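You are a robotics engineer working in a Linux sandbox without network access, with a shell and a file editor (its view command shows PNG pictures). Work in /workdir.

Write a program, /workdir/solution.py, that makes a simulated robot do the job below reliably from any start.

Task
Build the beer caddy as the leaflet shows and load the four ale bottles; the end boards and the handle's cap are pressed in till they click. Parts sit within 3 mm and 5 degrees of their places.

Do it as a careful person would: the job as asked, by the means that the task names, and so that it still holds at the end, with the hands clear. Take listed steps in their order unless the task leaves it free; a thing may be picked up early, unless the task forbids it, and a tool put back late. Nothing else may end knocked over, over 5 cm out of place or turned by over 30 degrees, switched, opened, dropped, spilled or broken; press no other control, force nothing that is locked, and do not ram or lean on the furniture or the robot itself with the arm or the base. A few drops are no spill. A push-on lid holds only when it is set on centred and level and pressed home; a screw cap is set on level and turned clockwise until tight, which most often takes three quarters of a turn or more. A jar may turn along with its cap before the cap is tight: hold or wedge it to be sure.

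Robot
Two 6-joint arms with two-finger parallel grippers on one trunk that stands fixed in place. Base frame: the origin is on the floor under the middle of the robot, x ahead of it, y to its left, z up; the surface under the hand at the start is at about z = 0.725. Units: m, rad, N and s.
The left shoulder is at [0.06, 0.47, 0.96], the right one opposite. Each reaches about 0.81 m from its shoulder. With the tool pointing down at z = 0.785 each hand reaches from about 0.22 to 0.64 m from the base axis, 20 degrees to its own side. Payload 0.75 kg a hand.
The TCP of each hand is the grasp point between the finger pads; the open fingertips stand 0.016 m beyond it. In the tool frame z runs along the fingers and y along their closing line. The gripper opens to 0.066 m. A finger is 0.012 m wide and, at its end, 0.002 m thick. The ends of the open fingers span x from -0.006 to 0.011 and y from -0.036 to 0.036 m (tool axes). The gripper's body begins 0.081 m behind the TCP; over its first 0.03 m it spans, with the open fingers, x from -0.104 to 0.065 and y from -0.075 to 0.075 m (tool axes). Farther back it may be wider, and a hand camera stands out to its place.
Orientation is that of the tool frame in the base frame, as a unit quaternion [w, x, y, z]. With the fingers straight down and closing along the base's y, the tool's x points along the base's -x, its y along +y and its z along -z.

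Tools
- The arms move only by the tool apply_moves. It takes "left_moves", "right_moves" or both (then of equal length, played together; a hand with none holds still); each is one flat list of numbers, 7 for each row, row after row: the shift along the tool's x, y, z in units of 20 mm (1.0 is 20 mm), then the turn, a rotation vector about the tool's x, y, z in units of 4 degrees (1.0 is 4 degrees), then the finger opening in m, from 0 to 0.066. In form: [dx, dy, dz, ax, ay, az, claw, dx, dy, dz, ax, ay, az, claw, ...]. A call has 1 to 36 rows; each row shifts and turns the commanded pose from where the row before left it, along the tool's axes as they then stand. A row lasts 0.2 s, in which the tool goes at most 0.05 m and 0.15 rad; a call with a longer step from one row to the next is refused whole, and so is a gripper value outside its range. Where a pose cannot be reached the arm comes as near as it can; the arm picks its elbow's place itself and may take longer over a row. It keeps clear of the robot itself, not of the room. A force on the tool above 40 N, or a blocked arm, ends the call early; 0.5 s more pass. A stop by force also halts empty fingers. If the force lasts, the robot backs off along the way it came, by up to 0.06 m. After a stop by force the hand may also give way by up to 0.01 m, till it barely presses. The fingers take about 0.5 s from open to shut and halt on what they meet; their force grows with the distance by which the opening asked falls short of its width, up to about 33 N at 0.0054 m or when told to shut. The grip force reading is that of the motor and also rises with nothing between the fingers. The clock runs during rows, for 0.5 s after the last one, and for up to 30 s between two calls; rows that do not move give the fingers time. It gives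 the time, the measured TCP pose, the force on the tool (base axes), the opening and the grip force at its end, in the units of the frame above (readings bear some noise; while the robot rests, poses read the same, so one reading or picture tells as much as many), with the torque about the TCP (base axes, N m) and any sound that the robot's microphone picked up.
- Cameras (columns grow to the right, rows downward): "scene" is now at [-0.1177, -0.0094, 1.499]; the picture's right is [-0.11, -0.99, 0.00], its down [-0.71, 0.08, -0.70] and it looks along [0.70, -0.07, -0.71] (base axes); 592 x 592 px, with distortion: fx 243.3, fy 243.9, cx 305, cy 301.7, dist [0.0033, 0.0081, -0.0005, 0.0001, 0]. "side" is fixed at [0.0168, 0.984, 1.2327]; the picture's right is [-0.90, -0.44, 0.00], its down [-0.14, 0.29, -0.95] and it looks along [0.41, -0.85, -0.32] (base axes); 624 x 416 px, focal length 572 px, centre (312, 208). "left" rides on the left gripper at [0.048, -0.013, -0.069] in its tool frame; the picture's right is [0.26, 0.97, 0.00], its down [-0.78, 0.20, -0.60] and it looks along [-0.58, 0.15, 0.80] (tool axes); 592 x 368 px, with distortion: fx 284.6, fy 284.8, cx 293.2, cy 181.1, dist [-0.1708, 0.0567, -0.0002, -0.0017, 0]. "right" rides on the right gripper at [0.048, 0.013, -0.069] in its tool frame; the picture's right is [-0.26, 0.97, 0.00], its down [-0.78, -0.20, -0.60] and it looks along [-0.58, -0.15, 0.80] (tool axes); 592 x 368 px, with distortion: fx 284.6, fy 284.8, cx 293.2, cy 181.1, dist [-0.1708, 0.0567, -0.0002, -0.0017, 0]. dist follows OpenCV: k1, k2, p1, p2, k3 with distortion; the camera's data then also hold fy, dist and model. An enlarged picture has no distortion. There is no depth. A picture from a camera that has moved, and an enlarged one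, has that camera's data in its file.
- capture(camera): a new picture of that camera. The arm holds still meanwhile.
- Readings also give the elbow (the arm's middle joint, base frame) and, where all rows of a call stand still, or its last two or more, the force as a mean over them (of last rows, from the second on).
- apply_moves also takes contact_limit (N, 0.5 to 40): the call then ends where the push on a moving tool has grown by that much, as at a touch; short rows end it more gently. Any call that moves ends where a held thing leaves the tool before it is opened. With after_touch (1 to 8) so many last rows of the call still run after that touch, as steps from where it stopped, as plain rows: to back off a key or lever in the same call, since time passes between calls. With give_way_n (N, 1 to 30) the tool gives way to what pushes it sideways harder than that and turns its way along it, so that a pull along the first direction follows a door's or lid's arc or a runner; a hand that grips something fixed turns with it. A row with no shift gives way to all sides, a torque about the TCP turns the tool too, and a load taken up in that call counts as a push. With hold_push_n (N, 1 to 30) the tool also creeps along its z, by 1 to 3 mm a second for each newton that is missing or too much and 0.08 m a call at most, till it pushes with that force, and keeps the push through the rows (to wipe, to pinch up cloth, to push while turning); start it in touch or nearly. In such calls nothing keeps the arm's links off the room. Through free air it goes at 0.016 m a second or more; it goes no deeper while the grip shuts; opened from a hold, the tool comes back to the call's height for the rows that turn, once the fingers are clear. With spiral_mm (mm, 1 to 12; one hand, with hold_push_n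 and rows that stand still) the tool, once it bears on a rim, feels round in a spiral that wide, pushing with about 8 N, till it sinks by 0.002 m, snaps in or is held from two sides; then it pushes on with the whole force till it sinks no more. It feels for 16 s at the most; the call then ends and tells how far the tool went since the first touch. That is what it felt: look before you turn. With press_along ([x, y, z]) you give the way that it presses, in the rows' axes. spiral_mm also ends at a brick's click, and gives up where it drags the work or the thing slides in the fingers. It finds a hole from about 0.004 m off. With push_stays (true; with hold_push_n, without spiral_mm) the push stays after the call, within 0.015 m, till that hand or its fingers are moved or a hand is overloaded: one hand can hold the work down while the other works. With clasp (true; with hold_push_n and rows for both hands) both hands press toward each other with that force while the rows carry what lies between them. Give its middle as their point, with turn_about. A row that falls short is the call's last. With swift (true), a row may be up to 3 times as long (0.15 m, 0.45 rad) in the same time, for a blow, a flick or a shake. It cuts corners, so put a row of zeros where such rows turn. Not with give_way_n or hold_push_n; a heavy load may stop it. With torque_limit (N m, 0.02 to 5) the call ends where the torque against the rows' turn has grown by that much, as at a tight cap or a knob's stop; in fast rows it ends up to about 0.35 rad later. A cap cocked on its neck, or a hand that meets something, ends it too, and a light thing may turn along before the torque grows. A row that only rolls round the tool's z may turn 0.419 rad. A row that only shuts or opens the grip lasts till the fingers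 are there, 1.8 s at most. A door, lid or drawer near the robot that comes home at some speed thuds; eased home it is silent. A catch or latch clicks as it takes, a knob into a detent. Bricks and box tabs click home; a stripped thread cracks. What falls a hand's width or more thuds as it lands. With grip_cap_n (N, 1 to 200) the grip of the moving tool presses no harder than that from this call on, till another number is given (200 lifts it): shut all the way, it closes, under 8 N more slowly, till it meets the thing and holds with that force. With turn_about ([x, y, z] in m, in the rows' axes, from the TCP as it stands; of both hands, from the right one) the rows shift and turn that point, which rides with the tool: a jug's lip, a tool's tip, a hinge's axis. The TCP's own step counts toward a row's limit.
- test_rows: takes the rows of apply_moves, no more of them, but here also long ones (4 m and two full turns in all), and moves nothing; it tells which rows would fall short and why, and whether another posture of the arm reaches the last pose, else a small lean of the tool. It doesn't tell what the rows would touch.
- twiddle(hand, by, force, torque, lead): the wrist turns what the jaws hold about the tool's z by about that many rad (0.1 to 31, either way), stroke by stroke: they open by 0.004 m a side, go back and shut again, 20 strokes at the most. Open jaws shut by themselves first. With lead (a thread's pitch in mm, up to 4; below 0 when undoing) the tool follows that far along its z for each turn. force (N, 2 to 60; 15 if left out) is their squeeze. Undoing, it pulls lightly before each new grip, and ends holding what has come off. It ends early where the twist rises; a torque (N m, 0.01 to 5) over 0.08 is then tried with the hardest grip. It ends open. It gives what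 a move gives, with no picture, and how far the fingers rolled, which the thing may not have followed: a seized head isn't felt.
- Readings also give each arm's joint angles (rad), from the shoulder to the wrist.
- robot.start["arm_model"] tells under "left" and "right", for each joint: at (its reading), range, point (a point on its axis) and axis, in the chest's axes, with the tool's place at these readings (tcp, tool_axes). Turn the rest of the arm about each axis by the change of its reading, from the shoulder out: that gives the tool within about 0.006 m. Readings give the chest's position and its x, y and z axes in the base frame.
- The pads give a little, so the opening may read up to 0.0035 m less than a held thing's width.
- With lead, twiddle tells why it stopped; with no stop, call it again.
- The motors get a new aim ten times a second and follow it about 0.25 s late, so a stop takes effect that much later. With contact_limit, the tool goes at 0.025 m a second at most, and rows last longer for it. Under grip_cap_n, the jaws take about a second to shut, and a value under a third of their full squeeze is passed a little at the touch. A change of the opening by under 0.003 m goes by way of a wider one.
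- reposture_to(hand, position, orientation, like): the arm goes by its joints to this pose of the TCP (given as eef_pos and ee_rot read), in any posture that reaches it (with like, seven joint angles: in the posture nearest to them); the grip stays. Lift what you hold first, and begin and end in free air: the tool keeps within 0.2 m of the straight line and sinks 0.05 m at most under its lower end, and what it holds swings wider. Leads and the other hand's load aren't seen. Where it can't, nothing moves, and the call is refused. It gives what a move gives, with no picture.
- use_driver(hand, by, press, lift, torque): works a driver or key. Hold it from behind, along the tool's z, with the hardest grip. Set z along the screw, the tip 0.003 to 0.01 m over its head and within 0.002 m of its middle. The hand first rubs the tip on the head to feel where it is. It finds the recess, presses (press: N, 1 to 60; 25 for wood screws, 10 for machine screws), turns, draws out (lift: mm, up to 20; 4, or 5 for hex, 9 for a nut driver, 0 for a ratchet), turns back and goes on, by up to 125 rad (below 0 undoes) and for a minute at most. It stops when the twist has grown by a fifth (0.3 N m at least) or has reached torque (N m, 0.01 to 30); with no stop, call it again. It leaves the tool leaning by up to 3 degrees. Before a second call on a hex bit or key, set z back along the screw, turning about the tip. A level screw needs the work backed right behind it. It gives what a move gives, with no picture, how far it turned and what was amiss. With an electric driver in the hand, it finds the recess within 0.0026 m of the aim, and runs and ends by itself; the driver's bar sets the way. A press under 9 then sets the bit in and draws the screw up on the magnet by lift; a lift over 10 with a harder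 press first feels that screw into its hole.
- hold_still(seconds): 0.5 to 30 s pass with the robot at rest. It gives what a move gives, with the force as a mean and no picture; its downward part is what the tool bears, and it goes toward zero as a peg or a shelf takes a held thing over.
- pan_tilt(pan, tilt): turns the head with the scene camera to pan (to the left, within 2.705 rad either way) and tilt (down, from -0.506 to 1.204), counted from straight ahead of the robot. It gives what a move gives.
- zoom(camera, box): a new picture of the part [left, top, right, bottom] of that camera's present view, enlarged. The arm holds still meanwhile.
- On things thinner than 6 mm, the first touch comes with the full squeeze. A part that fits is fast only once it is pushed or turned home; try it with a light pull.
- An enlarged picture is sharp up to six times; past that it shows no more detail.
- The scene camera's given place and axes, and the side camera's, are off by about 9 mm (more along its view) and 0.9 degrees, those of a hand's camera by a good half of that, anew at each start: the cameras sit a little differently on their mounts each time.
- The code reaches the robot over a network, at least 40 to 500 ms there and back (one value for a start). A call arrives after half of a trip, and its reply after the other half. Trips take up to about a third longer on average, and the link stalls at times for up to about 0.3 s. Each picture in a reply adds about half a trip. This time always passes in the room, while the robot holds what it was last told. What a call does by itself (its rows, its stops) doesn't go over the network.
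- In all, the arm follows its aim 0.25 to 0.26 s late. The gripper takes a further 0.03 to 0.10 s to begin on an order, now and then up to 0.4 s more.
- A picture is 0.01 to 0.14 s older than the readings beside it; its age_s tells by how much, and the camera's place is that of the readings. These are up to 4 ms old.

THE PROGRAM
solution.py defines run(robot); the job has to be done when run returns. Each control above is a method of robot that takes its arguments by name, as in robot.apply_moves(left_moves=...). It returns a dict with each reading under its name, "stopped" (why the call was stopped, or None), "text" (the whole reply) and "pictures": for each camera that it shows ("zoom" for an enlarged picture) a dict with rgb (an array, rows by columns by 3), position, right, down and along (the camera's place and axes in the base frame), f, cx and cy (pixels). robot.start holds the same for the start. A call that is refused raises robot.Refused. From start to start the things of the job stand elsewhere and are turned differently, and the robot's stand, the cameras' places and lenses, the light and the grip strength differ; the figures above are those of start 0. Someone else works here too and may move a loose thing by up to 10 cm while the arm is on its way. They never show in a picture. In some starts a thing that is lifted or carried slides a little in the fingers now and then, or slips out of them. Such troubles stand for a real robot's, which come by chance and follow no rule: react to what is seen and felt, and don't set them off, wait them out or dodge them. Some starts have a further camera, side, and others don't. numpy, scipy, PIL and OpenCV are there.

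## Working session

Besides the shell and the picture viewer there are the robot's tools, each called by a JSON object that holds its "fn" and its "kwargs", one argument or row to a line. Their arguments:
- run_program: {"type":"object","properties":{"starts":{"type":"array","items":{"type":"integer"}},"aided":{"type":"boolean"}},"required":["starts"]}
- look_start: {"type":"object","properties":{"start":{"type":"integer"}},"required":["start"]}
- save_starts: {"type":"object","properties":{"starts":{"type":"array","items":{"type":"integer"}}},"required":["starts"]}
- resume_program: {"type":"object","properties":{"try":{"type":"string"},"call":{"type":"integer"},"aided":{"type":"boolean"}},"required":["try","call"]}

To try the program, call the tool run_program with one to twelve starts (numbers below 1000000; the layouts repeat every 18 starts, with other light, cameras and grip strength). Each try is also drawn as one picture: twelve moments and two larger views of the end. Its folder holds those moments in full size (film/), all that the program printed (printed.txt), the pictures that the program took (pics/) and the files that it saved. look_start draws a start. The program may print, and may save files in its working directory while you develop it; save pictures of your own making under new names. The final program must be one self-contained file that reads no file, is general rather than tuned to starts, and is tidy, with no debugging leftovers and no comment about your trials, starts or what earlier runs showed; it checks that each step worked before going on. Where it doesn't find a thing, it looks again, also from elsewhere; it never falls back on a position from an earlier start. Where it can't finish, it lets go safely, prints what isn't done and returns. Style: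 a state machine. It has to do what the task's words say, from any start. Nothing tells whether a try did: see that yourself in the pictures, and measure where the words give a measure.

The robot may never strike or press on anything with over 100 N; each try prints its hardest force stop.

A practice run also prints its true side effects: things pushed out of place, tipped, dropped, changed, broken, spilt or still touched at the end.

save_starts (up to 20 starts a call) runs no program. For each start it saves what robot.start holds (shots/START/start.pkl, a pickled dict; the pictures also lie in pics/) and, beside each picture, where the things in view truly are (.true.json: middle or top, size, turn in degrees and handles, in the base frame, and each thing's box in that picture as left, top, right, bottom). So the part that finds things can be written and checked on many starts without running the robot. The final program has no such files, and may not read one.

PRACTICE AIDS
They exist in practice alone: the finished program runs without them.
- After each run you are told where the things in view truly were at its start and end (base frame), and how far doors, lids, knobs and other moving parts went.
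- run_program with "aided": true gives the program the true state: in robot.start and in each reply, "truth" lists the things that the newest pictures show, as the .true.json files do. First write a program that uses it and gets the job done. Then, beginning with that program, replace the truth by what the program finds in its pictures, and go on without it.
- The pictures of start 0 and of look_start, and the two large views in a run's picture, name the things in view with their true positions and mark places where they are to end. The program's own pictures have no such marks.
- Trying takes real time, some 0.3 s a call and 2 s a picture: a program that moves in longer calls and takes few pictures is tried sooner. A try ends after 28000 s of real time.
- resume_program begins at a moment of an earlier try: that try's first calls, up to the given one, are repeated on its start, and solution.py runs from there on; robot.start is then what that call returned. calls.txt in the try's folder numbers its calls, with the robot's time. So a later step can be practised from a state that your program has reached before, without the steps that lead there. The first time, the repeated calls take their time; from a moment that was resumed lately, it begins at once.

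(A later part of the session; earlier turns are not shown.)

```bash
cd /workdir && cat src/g_scene.py src/f_arm.py
```

```text
# ---------------------------------------------------------------- the scene

class Scene:
    """The arms, the parts and the room, and the calls to the robot that keep them up to date."""

    def __init__(self, robot):
        self.robot, self.belief = robot, Belief()
        self.left, self.right = self.arms = Arm(self, "left"), Arm(self, "right")
        overview = robot.start["pictures"]["scene"]
        self.head = Camera(self.belief, "scene", overview, None, lens_pose(overview), spread_of((6, 6, 10), 0.6))
        self.parts, self.room, self.clicks = [], shift((0.31, 0.195, BENCH_Z)), 0

    def other(self, arm):
        return self.right if arm is self.left else self.left

    def holder(self, part):
        return next((arm for arm in self.arms if arm.held is part), None)

    def add(self, name, parent, T, spread):
        self.parts.append(Part(self.belief, name, SHAPES[name], parent, T, spread))
        return self.parts[-1]

    def named(self, name):
        return [part for part in self.parts if part.name == name]

    def family(self, part):
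        """The part with all that is mounted on it."""
        return [part] + [member for child in self.parts if child.parent is part for member in self.family(child)]

    def play(self, rows):
        """Plays each arm's rows together."""
        count = max(map(len, rows.values()))
        rows = {arm: own + [[0] * 6 + [arm.claw]] * (count - len(own)) for arm, own in rows.items()}
        for first in range(0, count, 36):
            reply = self.robot.apply_moves(
                **{arm.side + "_moves": np.ravel(own[first:first + 36]).tolist() for arm, own in rows.items()})
            self.clicks += str(reply.get("heard")).count("snap")
            for arm in self.arms:
                arm.note(reply)
            if reply["stopped"] or "out of reach" in reply["text"]:
                for arm in rows:
                    arm.restart(arm.reading)
                raise Setback(reply["stopped"] or "out of reach")

    def obstacles(self, arm=None, ignore=()):
        """The room and the parts; for one arm, the other one too."""
        hulls = placed(ROOM.hulls, self.room) + TRUNK.hulls
        for part in self.parts:
            if part not in ignore and not (arm and arm.held is part):
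                hulls += part.hulls()
        if arm is None:
            return Obstacles(hulls)
        other = self.other(arm)
        return Obstacles(hulls, other.balls(np.array([other.q, *other.bound_for]), hand_balls(other.width)))

    def screens(self, camera):
        """All that may hide something from the camera, apart from the hand that bears it."""
        things = self.parts + [arm for arm in self.arms if arm.camera is not camera]
        return [hull for thing in things for hull in thing.hulls()]

    def snap(self, camera, points, border):
        """A picture from the camera, enlarged to these points."""
        data = self.robot.zoom(camera=camera.name, box=camera.box(points, border))["pictures"]["zoom"]
        for arm in self.arms:
            if arm.camera is camera:
                arm.read(lens_pose(data) @ inv(arm.mount))
        return Picture(data, camera)

    def blinds(self, camera):
        """The hulls that hide things from the camera, in its frame."""
        fingers = [hull for arm in self.arms if arm.camera is camera for hull in arm.fingers.hulls()]
        return placed(self.screens(camera) + fingers, inv(camera.world()))

    def fit(self, picture, parts, least):
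        return self.belief.fit(picture, parts, lambda: self.blinds(picture.camera), least)

    def unsettle(self, part, mm, degrees):
        """Allows for a part's having moved: in the fingers, or on what it stands on."""
        if self.holder(part):
            part.loosen(spread_of((mm, mm / 3, mm), (degrees / 2, degrees, degrees / 2)), inv(part.T))
        elif part.parent is None:
            part.loosen(spread_of((mm, mm, 0), (0, 0, degrees)), inv(part.world()) @ shift(part.middle()))
        else:
            part.loosen(spread_of(mm, degrees), shift(part.shape.middle()))

    def track(self, picture, part, members):
        """Fits a part with its members, allowing for more and more motion; tells whether that worked."""
        good, start, results = GOOD_FIT[part.name], self.belief.save(), []
        for mm, degrees in ((0.15, 0.1), (2, 2), (6, 7)):
            self.unsettle(part, mm, degrees)
            share = self.fit(picture, members, 0) or 0
            results.append((share - 0.015 * mm, self.belief.save()))
            self.belief.restore(start)
            if share > good + 0.2:
                break
        share, state = max(results, key=lambda result: result[0])
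        self.belief.restore(state if share >= good else start)
        return share >= good

    def look(self, camera, *parts):
        """Takes a picture of the parts and tells for each whether it was there."""
        families = [[part] + [member for member in self.family(part) if member not in parts] for part in parts]
        points = np.vstack([member.corners() for members in families for member in members])
        doubt = max(norm(part.doubt(camera)[:3]) for part in parts)
        picture = self.snap(camera, points, 0.008 + 2 * doubt)
        return np.array([self.track(picture, members[0], members) for members in families])

    def view(self, arm, *parts, **wishes):
        """Takes the arm's camera to where it sees the parts well and looks at them."""
        arm.travel(self.vantage(arm, parts, **wishes))
        return self.look(arm.camera, *parts)

    def vantage(self, arm, parts, focus=None, distances=(0.17, 0.36), heights=(20, 75), unlike=()):
        """The tool pose, unlike some postures, from which a part, or one against another, is measured best."""
        random, focus = self.belief.random, parts[-1].middle() if focus is None else focus
        bearing, roll = random.uniform(-np.pi, np.pi, (2, 4000))
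        height = random.uniform(*heights, 4000) * DEG
        poses = np.tile(np.eye(4), (4000, 1, 1))
        poses[:, :3, :3] = Rotation.from_euler("ZYZ", np.c_[bearing, np.pi / 2 + height, roll]).as_matrix()
        poses[:, :3, 3] = focus - random.uniform(*distances, (4000, 1)) * poses[:, :3, 2]
        postures = arm.posture(poses @ turn(-0.2 * X) @ inv(arm.camera.T))
        postures = postures[(arm.linkage.slack(postures) > 0.12) & (np.abs(postures[:, 3]) < 2)]
        for q in unlike:
            postures = postures[np.abs(postures - q).max(1) > 0.7]
        postures = postures[np.argsort(np.abs(postures - arm.q).max(1) + random.uniform(0, 2, len(postures)))][:400]
        postures = postures[arm.clearance(postures, self.obstacles(arm), arm.hand()) > 0.035][:30]
        if not len(postures):
            raise Setback(f"the {arm.side} arm has no place to look from")
        screens, fingers = self.screens(arm.camera), placed(arm.fingers.shape.hulls, inv(arm.camera.T))
        wanted = np.hstack([sign * adjoint(shift(-focus) @ part.world()) * measurable(part)
                            for sign, part in zip((1, -1), parts)])
        wanted[3:] *= 0.08
        costs = []
        for q in postures:
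            back = inv(arm.pose_at(q) @ arm.camera.T)
            outline = Outline(arm.camera.lens, [part.shape for part in parts], [back @ part.world() for part in parts],
                              placed(screens, back) + fingers)
            normal = np.diag(np.tile(spread_of(5, 2), len(parts)) ** -2)
            if len(outline):
                normal += outline.information(outline.apart, outline.apart)[0]
            error = np.trace(wanted @ np.linalg.solve(normal, wanted.T))
            costs.append(np.log(error) / 2 + 0.15 * np.abs(q - arm.q).max())
        return arm.pose_at(postures[np.argmin(costs)])


def measurable(part):
    """Which of a part's six motions show; a round one's turn about its axis doesn't."""
    return np.array([1, 1, 1, 1, 1, len(SYMMETRIES[part.name]) <= 2])


GOOD_FIT = dict(base=0.65, board=0.65, slat=0.62, rack=0.6, handle=0.6, cap=0.55, bottle=0.5)


# ---------------------------------------------------------------- the arms

class Setback(Exception):
    """A step did not work."""


class Obstacles:
    """Hulls and balls that an arm has to keep clear of."""

    def __init__(self, hulls, balls=()):
        self.hulls = [np.float32(hull) for hull in hulls]
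        self.planes = np.vstack(self.hulls)
        self.starts = np.cumsum([0] + [len(hull) for hull in hulls[:-1]])
        self.balls = np.reshape(balls, (-1, 4))

    def gaps(self, balls):
        """The free space round each ball, up to 5 cm."""
        centres, radii = np.float32(balls[..., :3].reshape(-1, 3)), balls[..., 3].ravel()
        gaps = radii + 0.05
        low, high = centres.min(0), centres.max(0)
        nearest = np.minimum(self.planes[:, :3] * low, self.planes[:, :3] * high).sum(1) + self.planes[:, 3]
        for hull, least in zip(self.hulls, np.maximum.reduceat(nearest, self.starts)):
            if least < 0.09:
                gaps = np.minimum(gaps, (hull[:, :3] @ centres.T + hull[:, 3:]).max(0))
        near = self.balls[((self.balls[:, :3] > low - 0.13) & (self.balls[:, :3] < high + 0.13)).all(1)]
        if len(near):
            gaps = np.minimum(gaps, (cdist(centres, near[:, :3]) - near[:, 3]).min(1))
        return (gaps - radii).reshape(balls.shape[:-1])


class Route:
    """A free way between two postures: random trees grow from both till they meet.

    Near its ends the way may be as tight as the ends are. A heavy load is kept level.
    """

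    def __init__(self, arm, ends, obstacles, hand, load):
        self.arm, self.ends, self.obstacles, self.hand = arm, np.array(ends), obstacles, hand
        self.weight, self.random = WEIGHTS[load.name] if load else 0, arm.scene.belief.random
        self.level = self.weight > 1
        self.anchors = arm.balls(self.ends, hand)
        self.tight = np.minimum(obstacles.gaps(self.anchors) - 3 * MM, 6 * MM)
        self.least_slack, self.margin = min(arm.linkage.slack(self.ends, self.weight).min() - 0.01, 0), 0

    def advance(self, a, b):
        """The free postures at the start of the leg from a to b, and whether that is all of it."""
        fine = self.arm.leg(a, b, 0.018, self.level)
        sound = ((self.arm.linkage.slack(fine, self.weight) > self.least_slack)
                 & (np.abs(np.diff([a, *fine], axis=0)).max(1) < 0.25))
        for first in range(0, len(fine), 12):
            balls = self.arm.balls(fine[first:first + 12], self.hand)
            away = np.linalg.norm(balls[:, None] - self.anchors, axis=3)
            needed = np.minimum((self.tight + 0.12 * away).min(1), self.margin)
            free = sound[first:first + 12] & (self.obstacles.gaps(balls) >= needed).all(1)
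            if not free.all():
                return fine[:first + free.argmin()], False
        return fine, True

    def sample(self, tree, scatter):
        """A posture near the tree or near the straight way."""
        random = self.random
        for _ in range(30):
            a, b = self.arm.pose_at(np.array([tree[random.integers(len(tree))][-1], self.ends[random.integers(2)]]))
            T = blend(a, b, random.uniform() ** 2) @ shift(-random.uniform(0, 0.08) * Z * (random.uniform() < 0.3))
            T[:3, :3] = rot(random.normal(0, 4 * scatter * random.uniform(), 3) * (Z if self.level else 1)) @ T[:3, :3]
            T[:3, 3] += scatter * (random.normal(size=3) * random.uniform() + random.uniform(0, 2) * Z)
            q = self.arm.posture(T)
            if self.arm.linkage.slack(q, self.weight) > 0.03:
                break
        return q

    def extend(self, tree, goal):
        """Grows the tree, a list of ways from its root, toward a posture; tells whether it got there."""
        way = tree[np.argmin(np.square(np.array([way[-1] for way in tree]) - goal) @ [4, 4, 2, 1, 1, 0.5])]
        free, arrived = self.advance(way[-1], goal)
        if arrived or len(free) > 3:
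            tree.append(way + [goal if arrived else free[-2]])
        return arrived

    def shortened(self, way):
        corners = [way.pop(0)]
        while way:
            farthest = next((k for k in range(len(way) - 1, 0, -1) if self.advance(corners[-1], way[k])[1]), 0)
            corners.append(way[farthest])
            way = way[farthest + 1:]
        return corners

    def find(self):
        trees = [[self.ends[0]]], [[self.ends[1]]]
        for count in range(1000):
            self.margin = np.interp(count, (60, 300), (0.022, 0.009))
            tree, other = trees[::(-1) ** count]
            size = len(tree)
            if count == 300:
                for corner in self.arm.last_way:
                    self.extend(tree, corner)
            elif count:
                self.extend(tree, self.sample(tree, np.interp(count, (0, 150), (0.04, 0.14))))
            if (not count or len(tree) > size) and self.extend(other, tree[-1][-1]):
                corners = self.arm.last_way = self.shortened(trees[0][-1] + trees[1][-1][-2::-1])
                pace = np.interp(self.weight, (0, 2, 5), (0.03, 0.02, 0.012))
                legs = [self.arm.leg(a, b, pace, self.level) for a, b in zip(corners, corners[1:])]
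                return [*np.vstack(legs), self.ends[1], self.ends[1]]
        return None


class Arm:
    """One arm with its camera. Postures are joint readings; poses are true ones, as believed.

    The joints are soft, so every command leads the wanted posture by what weight, friction and
    the wanted push take away from it.
    """

    PLAY = spread_of(0.6, 0.08)
    STIFFNESS = np.array([50, 260, 240, 60, 95, 25])
    FRICTION = np.array([3.5, 10, 5.5, 3, 3, 5]) * 1e-3
    SHIVER = np.outer([*np.linspace(3.6, 1, 12) * (-1) ** np.arange(12), 0, 0], [3, 13, -10, 4, 5, 6]) * 1e-3

    def __init__(self, scene, side):
        start, belief = scene.robot.start, scene.belief
        self.scene, self.side, self.held, self.claw = scene, side, None, OPEN
        self.slop, self.bound_for, self.last_way = 0.02, [], []
        self.linkage = Linkage(start["arm_model"][side])
        self.root = shift(self.linkage.shoulder + start["chest position"])
        outward = np.sign(self.root[1, 3])
        self.home = pose(rot(-0.4 * outward * Z) @ rot(2.9 * Y), (0.35, 0.39 * outward, 1.06))
        self.shoulder = Frame(belief, None, self.root, spread_of((6, 4, 2), 0.3))
        self.joints = Joints(belief, self.shoulder, self.linkage, np.array([0.7, 0.7, 0.7, 2.5, 3, 5]) * DEG)
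        self.tool = Frame(belief, self.joints, np.eye(4), self.PLAY)
        self.fingers = Part(belief, "fingers", None, self.tool, spread=spread_of(0.5, 0.5))
        self.note(start)
        self.restart(self.root @ self.linkage.tool(self.q + self.droop(self.q)))
        picture = start["pictures"][side]
        self.mount = inv(self.reading) @ lens_pose(picture)
        self.camera = Camera(belief, side, picture, self.tool, self.mount, spread_of(4, 0.4))

    def restart(self, command):
        self.command, self.aim, self.thrust, self.settled = command, self.q, np.zeros(6), 0

    def note(self, reply):
        w, *axis = reply[self.side + "_ee_rot"]
        self.read(pose(rot(unit(axis) * 2 * np.arctan2(norm(axis), w)), reply[self.side + "_eef_pos"]))
        self.width = reply[self.side + "_gripper_width"]
        self.fingers.shape = finger_shape(round(self.width, 3))

    def read(self, reading):
        self.reading, self.q = reading, self.linkage.solve(inv(self.root) @ reading)
        kept = np.exp(-norm(self.q - self.joints.read))
        self.tool.fade(kept, self.PLAY)
        self.tool.T = blend(np.eye(4), self.tool.T, kept)
        self.joints.read = self.q
        self.joints.correct(0)

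    def posture(self, T):
        return self.linkage.solve(inv(self.shoulder.T) @ T @ inv(self.tool.T)) - self.joints.offsets

    def pose_at(self, q):
        return self.shoulder.T @ self.linkage.tool(q + self.joints.offsets) @ self.tool.T

    def bringing(self, T):
        """The tool's pose that brings the held part to T."""
        return T @ inv(self.held.T)

    def hand(self):
        if self.held:
            return np.vstack([hand_balls(self.width), moved(self.held.shape.balls, self.held.T)])
        return hand_balls(self.claw)

    def balls(self, postures, hand):
        """Balls round the forearm and the hand, for each posture."""
        _, _, elbow, wrist, _, _, tool = self.linkage.links(postures + self.joints.offsets)
        along = np.linspace(0, 1, 9)[:, None]
        forearm = elbow[:, None, :3, 3] * (1 - along) + wrist[:, None, :3, 3] * along
        centres = np.concatenate([forearm, hand[:, :3] @ tool[:, :3, :3].swapaxes(1, 2) + tool[:, None, :3, 3]], 1)
        radii = np.broadcast_to(np.r_[np.full(9, 0.042), hand[:, 3] + self.slop], centres.shape[:2])
        return np.dstack([apply(self.shoulder.T, centres), radii])

    def hulls(self):
        """What the arm hides from a camera."""
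        links = self.linkage.links(self.q + self.joints.offsets)
        return (placed(GRIPPER.hulls + self.fingers.shape.hulls, self.shoulder.T @ links[6])
                + placed(FOREARM.hulls, self.shoulder.T @ links[4]))

    def clearance(self, postures, obstacles, hand):
        """The least free space in each posture; negative where the arm can't take it."""
        gaps = np.full(len(postures), -1.0)
        within = np.flatnonzero(self.linkage.slack(postures) > 0)
        for first in range(0, len(within), 60):
            some = within[first:first + 60]
            gaps[some] = obstacles.gaps(self.balls(postures[some], hand)).min(1)
        return gaps

    def give(self, q, *loads):
        """How far the joints yield to loads, each a link, a point on it and the force that it exerts."""
        frames = np.array(self.linkage.links(q))
        axes, torques = frames[np.arange(6), :3, Linkage.AXES], np.zeros(6)
        for link, point, force in loads:
            levers = apply(frames[link], point) - frames[:link, :3, 3]
            torques[:link] += (axes[:link] * (levers @ skew(force))).sum(1)
        return torques * self.linkage.signs / self.STIFFNESS

    def droop(self, q):
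        loads = [(link, ZERO, weight * Z) for link, weight in Linkage.WEIGHTS.items()]
        if self.held:
            loads.append((6, apply(self.held.T, self.held.shape.middle()), WEIGHTS[self.held.name] * Z))
        return self.give(q, *loads)

    def rows(self, postures):
        """The rows that take the command through these postures."""
        rows = []
        for T in self.root @ self.linkage.tool(np.array([q + self.droop(q) for q in postures])):
            step = twist_of(inv(self.command) @ T)
            step /= max(1, norm(step[:3]) / 0.049, norm(step[3:]) / 0.148)
            rows.append([*step[:3] / 0.02, *step[3:] / (4 * DEG), self.claw])
            self.command = self.command @ nudge(step)
        return rows

    def follow(self, postures):
        self.aim, self.thrust = postures[-1], np.zeros(6)
        self.scene.play({self: self.rows(postures)})

    def leg(self, a, b, pace, straight):
        """Postures from a to b that start and end gently; pace is the tool's way in a row."""
        A, B = self.linkage.tool(a), self.linkage.tool(b)
        way = max(norm(A[:3, 3] - B[:3, 3]), 0.36 * angle_between(A, B))
        shares = ramp(max(way / pace, np.abs(a - b).max() / 0.11))
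        if not straight:
            return a + np.outer(shares, b - a)
        return self.linkage.solve(np.array([blend(A, B, share) for share in shares]))

    def stroke(self, T, *pushes, pace=0.005, dwell=2):
        """Rows for a slow straight move to T that builds up pushes, each a point of the tool and a force."""
        q = self.posture(T)
        thrust = self.give(q, *[(6, point, force) for point, force in pushes])
        if self.linkage.slack(self.leg(self.aim, q, 0.01, True)).min() < -0.095:
            raise Setback(f"the {self.side} arm can't reach")
        path = self.leg(self.aim + self.thrust, q + thrust, pace, True)
        path += self.FRICTION * np.tanh((q + thrust - self.q) / 0.004)
        self.aim, self.thrust = q, thrust
        return self.rows([*path] + [path[-1]] * dwell + [q + thrust] * bool(dwell))

    def glide(self, T, *pushes, pace=0.005):
        self.scene.play({self: self.stroke(T, *pushes, pace=pace)})

    def settle(self, T):
        """Brings the tool to rest at T in free air; a dying shiver frees the joints from their friction."""
        for _ in range(3):
            q = self.posture(T)
            self.follow([*self.leg(self.aim, q, 0.012, True), *(q + self.SHIVER)])
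            self.settled += 1
            shown = self.root @ self.linkage.tool(self.q + self.droop(self.q))
            self.command = blend(self.command, shown, max(1 / self.settled, 0.4))
            if self.miss(T) < 2 * MM:
                break

    def miss(self, T):
        return norm(twist_of(inv(T) @ self.tool.world()) * [1, 1, 1, 0.1, 0.1, 0.1])

    def grip(self, opening):
        self.claw = opening
        self.scene.play({self: self.rows([self.aim + self.thrust] * 5)})

    def travel(self, T):
        postures = Route(self, (self.aim, self.posture(T)), self.scene.obstacles(self), self.hand(), self.held).find()
        if postures is None:
            raise Setback(f"the {self.side} arm has no free way")
        self.follow(postures)

    def back_off(self, by):
        self.glide(self.pose_at(self.aim) @ shift(-by * Z), pace=0.008)

    def retire(self):
        if not self.held and self.miss(self.home) > 0.05:
            self.travel(self.home)
```

```bash
cd /workdir && cat src/i_plan.py && cat src/c_picture.py
```

```text
# ---------------------------------------------------------------- grips and plans

LIFTS = dict(base=0.025, board=0.06, slat=0.045, handle=0.04, cap=0.03, bottle=0.03)


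@dataclasses.dataclass
class Grips:
    """Tool poses on a part, what each costs, the part's width there, and how far to open and stand back."""
    poses: np.ndarray
    costs: np.ndarray
    width: float
    opening: float
    back: float

    def swept(self, grip):
        """Balls round the open hand on its way to a grip."""
        hand = hand_balls(self.opening)
        return np.vstack([moved(hand, grip @ shift(-back * Z)) for back in (0, self.back / 2, self.back)])


def pinches(name, width, opening, closings, down, spots, tilts, cost, reach=0, back=40):
    """Grips at each spot, with the tool tilted about the closing line, either way round."""
    poses, costs = [], []
    for closing, spot, tilt, flip in itertools.product(closings, spots, tilts, (1, -1)):
        along = rot(tilt * DEG * closing) @ down
        axes = np.array([np.cross(flip * closing, along), flip * closing, along])
        poses.append(pose(axes.T, np.array(spot) * MM) @ shift((-2.7 * MM, 0, -reach * MM)))
        costs.append(cost(*spot, abs(tilt)))
    grips = Grips(np.array(poses), np.array(costs), width * MM, opening * MM, back * MM)
    if name is None:
        return grips
    free = Obstacles(SHAPES[name].hulls).gaps(np.array([grips.swept(grip) for grip in poses])).min(1) > 1.5 * MM
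    return dataclasses.replace(grips, poses=grips.poses[free], costs=grips.costs[free])


GRIPS = dict(
    base=pinches(None, 46, 62, unit([(41, 35, 0), (-41, 35, 0)]), -Z, [(0, 0, 14)], range(-30, 31, 10),
                 lambda x, y, z, tilt: tilt / 60, reach=16),
    board=pinches("board", 12, 28, [Y], -Z, [(0, 0, 160)] + [(side * x, 0, z) for side in (1, -1)
                                                            for x, z in ((12, 155), (25, 140), (42, 112))],
                  range(-90, 91, 15), lambda x, y, z, tilt: abs(x) / 40 + tilt / 300, back=70),
    slat=pinches("slat", 8, 26, [X], -Z, [(0, y, 31) for y in range(-60, 61, 15)], range(-70, 71, 10),
                 lambda x, y, z, tilt: abs(y) / 60 + tilt / 300, reach=3),
    handle=pinches("handle", 30, 48, [X], Z, [(0, 0, -6)], range(20, 101, 10),
                   lambda x, y, z, tilt: abs(tilt - 60) / 200, reach=4),
    cap=pinches("cap", 30, 48, [X], -Z, [(0, 0, 11)], range(0, 51, 10),
                lambda x, y, z, tilt: tilt / 200, reach=9),
    bottle=pinches("bottle", 26, 46, [X], -Z, [(0, 0, 160), (0, 0, 184), (0, 0, 199)], range(20, 81, 10),
                   lambda x, y, z, tilt: abs(tilt - 55) / 100 + abs(z - 184) / 50, reach=5, back=50))
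POKES = pinches(None, 0, 5, [X], Z, [(0, 0, -13.2)], range(0, 41, 10), lambda x, y, z, tilt: tilt / 40, reach=16.5)


@dataclasses.dataclass
class Berth:
    """Where a part is to go or lies: equally good poses on a host, and the hand's way in, as shifts from them."""
    host: Part
    seats: np.ndarray
    entry: list

    def axes(self):
        return self.host.world() if self.host else np.eye(4)

    def world(self, seat, offset=ZERO):
        return self.axes() @ shift(offset) @ seat

    def gate(self, seat):
        return self.world(seat, self.entry[0])


@dataclasses.dataclass
class Hold:
    """An arm's grip on a part that stands at a pose."""
    arm: Arm
    grip: np.ndarray
    at: np.ndarray

    def posture(self, offset=ZERO):
        return self.arm.posture(shift(offset) @ self.at @ self.grip)


@dataclasses.dataclass
class Plan:
    """One hold, or two with a handover between them, and the seat that the last one gets to."""
    cost: float
    holds: list
    seat: np.ndarray


class Planner:
    """Finds the holds that take one part from where it is to a berth."""

    HANDOVER_COST = 1.5

    def __init__(self, scene, part, berth, ignore=(), grips=None):
        self.scene, self.part, self.berth, self.grips = scene, part, berth, grips or GRIPS[part.name]
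        self.obstacles = scene.obstacles(ignore=[part, *ignore])
        self.holder, self.lift = scene.holder(part), LIFTS[part.name] * Z

    def strain(self, arm, berth, grips):
        """How awkward each grip is at each seat and on the way in; infinite where it can't be done."""
        hand = hand_balls(self.grips.opening)
        tools = [berth.world(berth.seats, offset)[:, None] @ grips for offset in berth.entry]
        weights = [[WEIGHTS[self.part.name]]] * len(tools) + [[0], [0]]
        tools += [tools[-1] @ shift(-back * Z) for back in (self.grips.back / 2, self.grips.back)]
        postures = arm.posture(np.reshape(tools, (len(tools), -1, 4, 4)))
        slack = arm.linkage.slack(postures, np.array(weights)).min(0)
        least_slack, least_gap = (0, -2 * MM) if arm is self.holder else (0.03, 0)
        gaps = np.where((slack > least_slack) & (np.ptp(postures, axis=0).max(1) < 1.5), 1.0, -1.0)
        for some in postures:
            alive = gaps > least_gap
            gaps[alive] = np.minimum(gaps[alive], arm.clearance(some[alive], self.obstacles, hand))
        costs = (8 * np.maximum(0.55 - slack, 0) ** 2 + 15 * np.maximum(0.2 - slack, 0)
                 + 0.15 * np.abs(postures[0, :, 3]) + 2 * np.maximum(1 - gaps / 0.02, 0) ** 2)
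        return np.where(gaps > least_gap, costs, np.inf).reshape(len(berth.seats), -1)

    def takings(self, arm):
        """The poses of the part, the grips that the arm can take on it and the cost of each pair."""
        if self.holder:
            poses, grips = self.part.world()[None], inv(self.part.T)[None]
            costs = np.full((1, 1), 0 if arm is self.holder else np.inf)
        else:
            poses, grips = self.part.world() @ SYMMETRIES[self.part.name], self.grips.poses
            costs = 0.7 * self.strain(arm, Berth(None, poses, [self.lift, ZERO]), grips) + self.grips.costs
        usable = np.isfinite(costs).any(0)
        return poses, grips[usable], costs[:, usable]

    def passable(self, hold, goal, offset=ZERO):
        hand = np.vstack([hand_balls(self.grips.width), moved(self.part.shape.balls, inv(hold.grip))])
        ends = hold.posture(offset), hold.arm.posture(goal @ hold.grip)
        return Route(hold.arm, ends, self.obstacles, hand, self.part).find()

    def transit(self, arm, starts, goals, grips):
        """What it costs to carry the part from each start to each goal with each grip."""
        change = arm.posture(starts[:, None] @ grips)[:, None] - arm.posture(goals[:, None] @ grips)
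        return 0.1 * np.linalg.norm(change, axis=3) + 5 * np.maximum(np.abs(change[..., 3] + change[..., 5]) - 3, 0)

    def direct(self, arm, poses, grips, taking):
        """The plans in which the arm does it all."""
        seats = self.berth.seats
        costs = (taking[:, None] + self.transit(arm, poses, self.berth.gate(seats), grips)
                 + 1.5 * self.strain(arm, self.berth, grips))
        for grip, cost in zip(grips, np.moveaxis(costs, 2, 0)):
            start, seat = np.unravel_index(cost.argmin(), cost.shape)
            yield Plan(cost.min(), [Hold(arm, grip, poses[start])], seats[seat])

    def meetings(self):
        """Upright poses of the part in free air between the arms."""
        random, shape = self.scene.belief.random, self.part.shape
        upright = self.berth.world(self.berth.seats[0])[:3, :3]
        poses = np.array([pose(rot(random.uniform(0, 2 * np.pi) * Z) @ upright,
                               random.uniform((0.22, -0.06, 0.9), (0.38, 0.06, 1.06))) @ shift(-shape.middle())
                          for _ in range(300)])
        room = self.obstacles.gaps(np.array([moved(shape.balls, T) for T in poses])).min(1)
        return Berth(None, poses[np.argsort(-np.minimum(room, 0.04), kind="stable")[:60]], [ZERO])

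    def relayed(self, giver, poses, grips, taking):
        """The best plans in which the giver hands the part to the other arm."""
        taker, meeting, seats, plans = self.scene.other(giver), self.meetings(), self.berth.seats, []
        putting = 1.5 * self.strain(taker, self.berth, self.grips.poses) + 2 * self.grips.costs
        usable = np.isfinite(putting).any(0)
        if not usable.any():
            return plans
        seconds = self.grips.poses[usable]
        giving = (taking[:, None] + self.transit(giver, poses, meeting.seats, grips)
                  + 0.5 * self.strain(giver, meeting, grips))
        getting = (putting[:, None, usable] + self.transit(taker, self.berth.gate(seats), meeting.seats, seconds)
                   + 0.5 * self.strain(taker, meeting, seconds))
        passing = giving.min(0)[:, :, None] + getting.min(0)[:, None]
        costs = passing.min(0) + self.HANDOVER_COST
        for depth, least in ((0, 0.025), (-0.04, 0.06), (-0.1, 0.09)):
            costs[cdist(grips @ [0, 0, depth, 1], seconds @ [0, 0, depth, 1]) < least] = np.inf
        for first, second in zip(*np.unravel_index(np.argsort(costs, None)[:400], costs.shape)):
            if np.isinf(costs[first, second]) or len(plans) == 20:
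                break
            gap = ball_gap(self.grips.swept(grips[first]), self.grips.swept(seconds[second]))
            if gap > 0.006:
                place = passing[:, first, second].argmin()
                holds = [Hold(giver, grips[first], poses[giving[:, place, first].argmin()]),
                         Hold(taker, seconds[second], meeting.seats[place])]
                plans.append(Plan(costs[first, second] + 100 * max(0.016 - gap, 0), holds,
                                  seats[getting[:, place, second].argmin()]))
        return plans

    def workable(self, plans):
        """The cheapest of the plans that has a free way."""
        for plan in sorted(plans, key=lambda plan: plan.cost)[:4]:
            goals = [hold.at for hold in plan.holds[1:]] + [self.berth.gate(plan.seat)]
            offsets = ZERO if self.holder else self.lift, ZERO
            if np.isfinite(plan.cost) and all(map(self.passable, plan.holds, goals, offsets)):
                return plan
        return None

    def best(self):
        takings = [(arm, *self.takings(arm)) for arm in self.scene.arms]
        takings = [taking for taking in takings if len(taking[2])]
        directs = [plan for taking in takings for plan in self.direct(*taking)]
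        easy = self.workable([plan for plan in directs if plan.cost < 2 * self.HANDOVER_COST])
        if easy:
            return easy
        relays = [plan for taking in takings for plan in self.relayed(*taking)]
        groups = sorted((directs, relays), key=lambda plans: min((plan.cost for plan in plans), default=0))
        return self.workable(groups[0]) or self.workable(groups[1])


# ---------------------------------------------------------------- pictures

class Lens:
    """A pinhole camera."""

    def __init__(self, data, enlarged=1):
        self.f = data["f"] * enlarged
        self.centre = np.array([data["cx"], data["cy"]]) * enlarged - 0.5
        self.size = np.array(np.shape(data["rgb"])[1::-1]) * enlarged

    def project(self, points):
        return self.f * points[..., :2] / np.maximum(points[..., 2:], 1e-3) + self.centre

    def shows(self, points):
        pixels = self.project(points)
        return (points[..., 2] > 0.02) & ((pixels > 4) & (pixels < self.size - 5)).all(-1)

    def ray(self, pixel):
        return np.r_[(pixel - self.centre) / self.f, 1]


class Picture(Lens):
    """An undistorted picture and its edges."""

    BINS = 12

    def __init__(self, data, camera=None):
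        super().__init__(data)
        self.camera, self.rgb = camera, np.ascontiguousarray(data["rgb"], np.uint8)
        self.log = np.log(cv2.GaussianBlur(self.rgb.astype(np.float32), (0, 0), 0.8) + 25)
        self._distances = None

    def edge_distance(self, pixels, normals):
        """How far each pixel lies from the nearest edge that runs the same way."""
        if self._distances is None:
            smooth = cv2.GaussianBlur(self.log, (0, 0), 0.7)
            gx, gy = (cv2.Sobel(smooth, cv2.CV_32F, *way) * 1250 for way in ((1, 0), (0, 1)))
            edges = cv2.Canny(gx.astype(np.int16), gy.astype(np.int16), 170, 350, L2gradient=True)
            twice = np.arctan2(2 * (gx * gy).sum(2), (gx * gx - gy * gy).sum(2))
            self._distances = np.array([cv2.distanceTransform(np.uint8(
                (edges == 0) | (np.cos(twice - 2 * np.pi * k / self.BINS) < 0.83)), cv2.DIST_L2, 3)
                for k in range(self.BINS)])
        way = np.rint(np.arctan2(normals[..., 1], normals[..., 0]) * self.BINS / np.pi).astype(int)
        cell = np.clip(np.rint(pixels).astype(int), 0, self.size - 1)
        return self._distances[way % self.BINS, cell[..., 1], cell[..., 0]]

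    def match(self, pixels, normals, spread):
        """For each pixel the offset along its normal to the likeliest edge, and that edge's weight."""
        steps = np.arange(-int(3 * spread) - 4, int(3 * spread) + 5)
        across = pixels[:, None] + steps[:, None] * normals[:, None]
        along = normals[:, None, ::-1] * [-1, 1]
        profile = sum(cv2.remap(self.log, np.float32(across + k * along), None, cv2.INTER_LINEAR,
                                borderMode=cv2.BORDER_REPLICATE) for k in range(-2, 3)) / 5
        slope = np.sqrt(((profile[:, 2:] - profile[:, :-2]) ** 2).mean(2)) / 2
        before, here, after = slope[:, :-2], slope[:, 1:-1], slope[:, 2:]
        peak = (here > before) & (here >= after) & (here > 0.008)
        offset = steps[2:-2] + peak * (before - after) / np.minimum(before - 2 * here + after, -1e-9) / 2
        merit = peak * np.minimum(here, 0.08) * np.exp(-0.5 * (offset / spread) ** 2)
        best = np.arange(len(pixels)), merit.argmax(1)
        return offset[best], peak[best] * np.clip((here[best] - 0.008) / 0.022, 0, 1)


class Outline:
    """The visible edge samples of some parts in a picture, and how they move with each part."""

    def __init__(self, picture, shapes, poses, hulls):
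        columns = []
        for index, (shape, T) in enumerate(zip(shapes, poses)):
            points, tangents, features, facing = shape.samples(inv(T)[:3, 3])
            keep = facing & picture.shows(apply(T, points))
            if keep.any() and hulls:
                keep[keep] = ~hidden(hulls, np.zeros(3), apply(T, points[keep]))
            columns.append((points[keep], tangents[keep], features[keep] + 1000 * index,
                            np.full(keep.sum(), index), np.flatnonzero(keep)))
        self.points, self.tangents, features, self.owner, self.rows = map(np.concatenate, zip(*columns))
        self.feature = np.unique(features, return_inverse=True)[1]
        self.picture = picture
        self.move(poses)
        a, b = cKDTree(self.pixels).query_pairs(4.5, output_type="ndarray").T
        crowded = np.abs(((self.pixels[a] - self.pixels[b]) * self.normals[a]).sum(1)) > 0.7
        self.apart = np.ones(len(self))
        self.apart[np.r_[a[crowded], b[crowded]]] = 0.15

    def __len__(self):
        return len(self.points)

    def move(self, poses):
        T = np.array(poses)[self.owner]
        R = T[:, :3, :3]
        seen = np.einsum("nij,nj->ni", R, self.points) + T[:, :3, 3]
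        self.scale = self.picture.f / np.maximum(seen[:, 2], 0.01)
        self.pixels = self.picture.project(seen)
        slide = (R[:, :2] - (seen[:, :2] / seen[:, 2:])[..., None] * R[:, 2:]) * self.scale[:, None, None]
        along = np.einsum("nij,nj->ni", slide, self.tangents)
        self.length = np.minimum(np.linalg.norm(along, axis=1) / self.scale * 1.5, 1)
        self.normals = unit(along)[:, ::-1] * [-1, 1]
        flow = np.zeros((len(self), 2, len(poses), 6))
        flow[np.arange(len(self)), :, self.owner] = np.concatenate(
            [slide, np.cross(self.points[:, None], slide)], 2)
        self.flow = flow.reshape(len(self), 2, 6 * len(poses))
        self.slope = np.einsum("ni,nij->nj", self.normals, self.flow)

    def information(self, weights, offsets):
        """Normal equations of the offsets; all samples of one edge share a small bias."""
        weights = weights * self.length / 0.5 ** 2
        rows = np.c_[self.slope, offsets]
        bias = np.hypot(0.1 * MM * self.scale, 0.15)
        shared = np.zeros((self.feature.max() + 1, rows.shape[1]))
        np.add.at(shared, self.feature, rows * (weights * bias)[:, None])
        shared /= np.sqrt(1 + np.bincount(self.feature, weights * bias ** 2))[:, None]
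        normal = rows.T @ (rows * weights[:, None]) - shared.T @ shared
        return normal[:-1, :-1], normal[:-1, -1]
```

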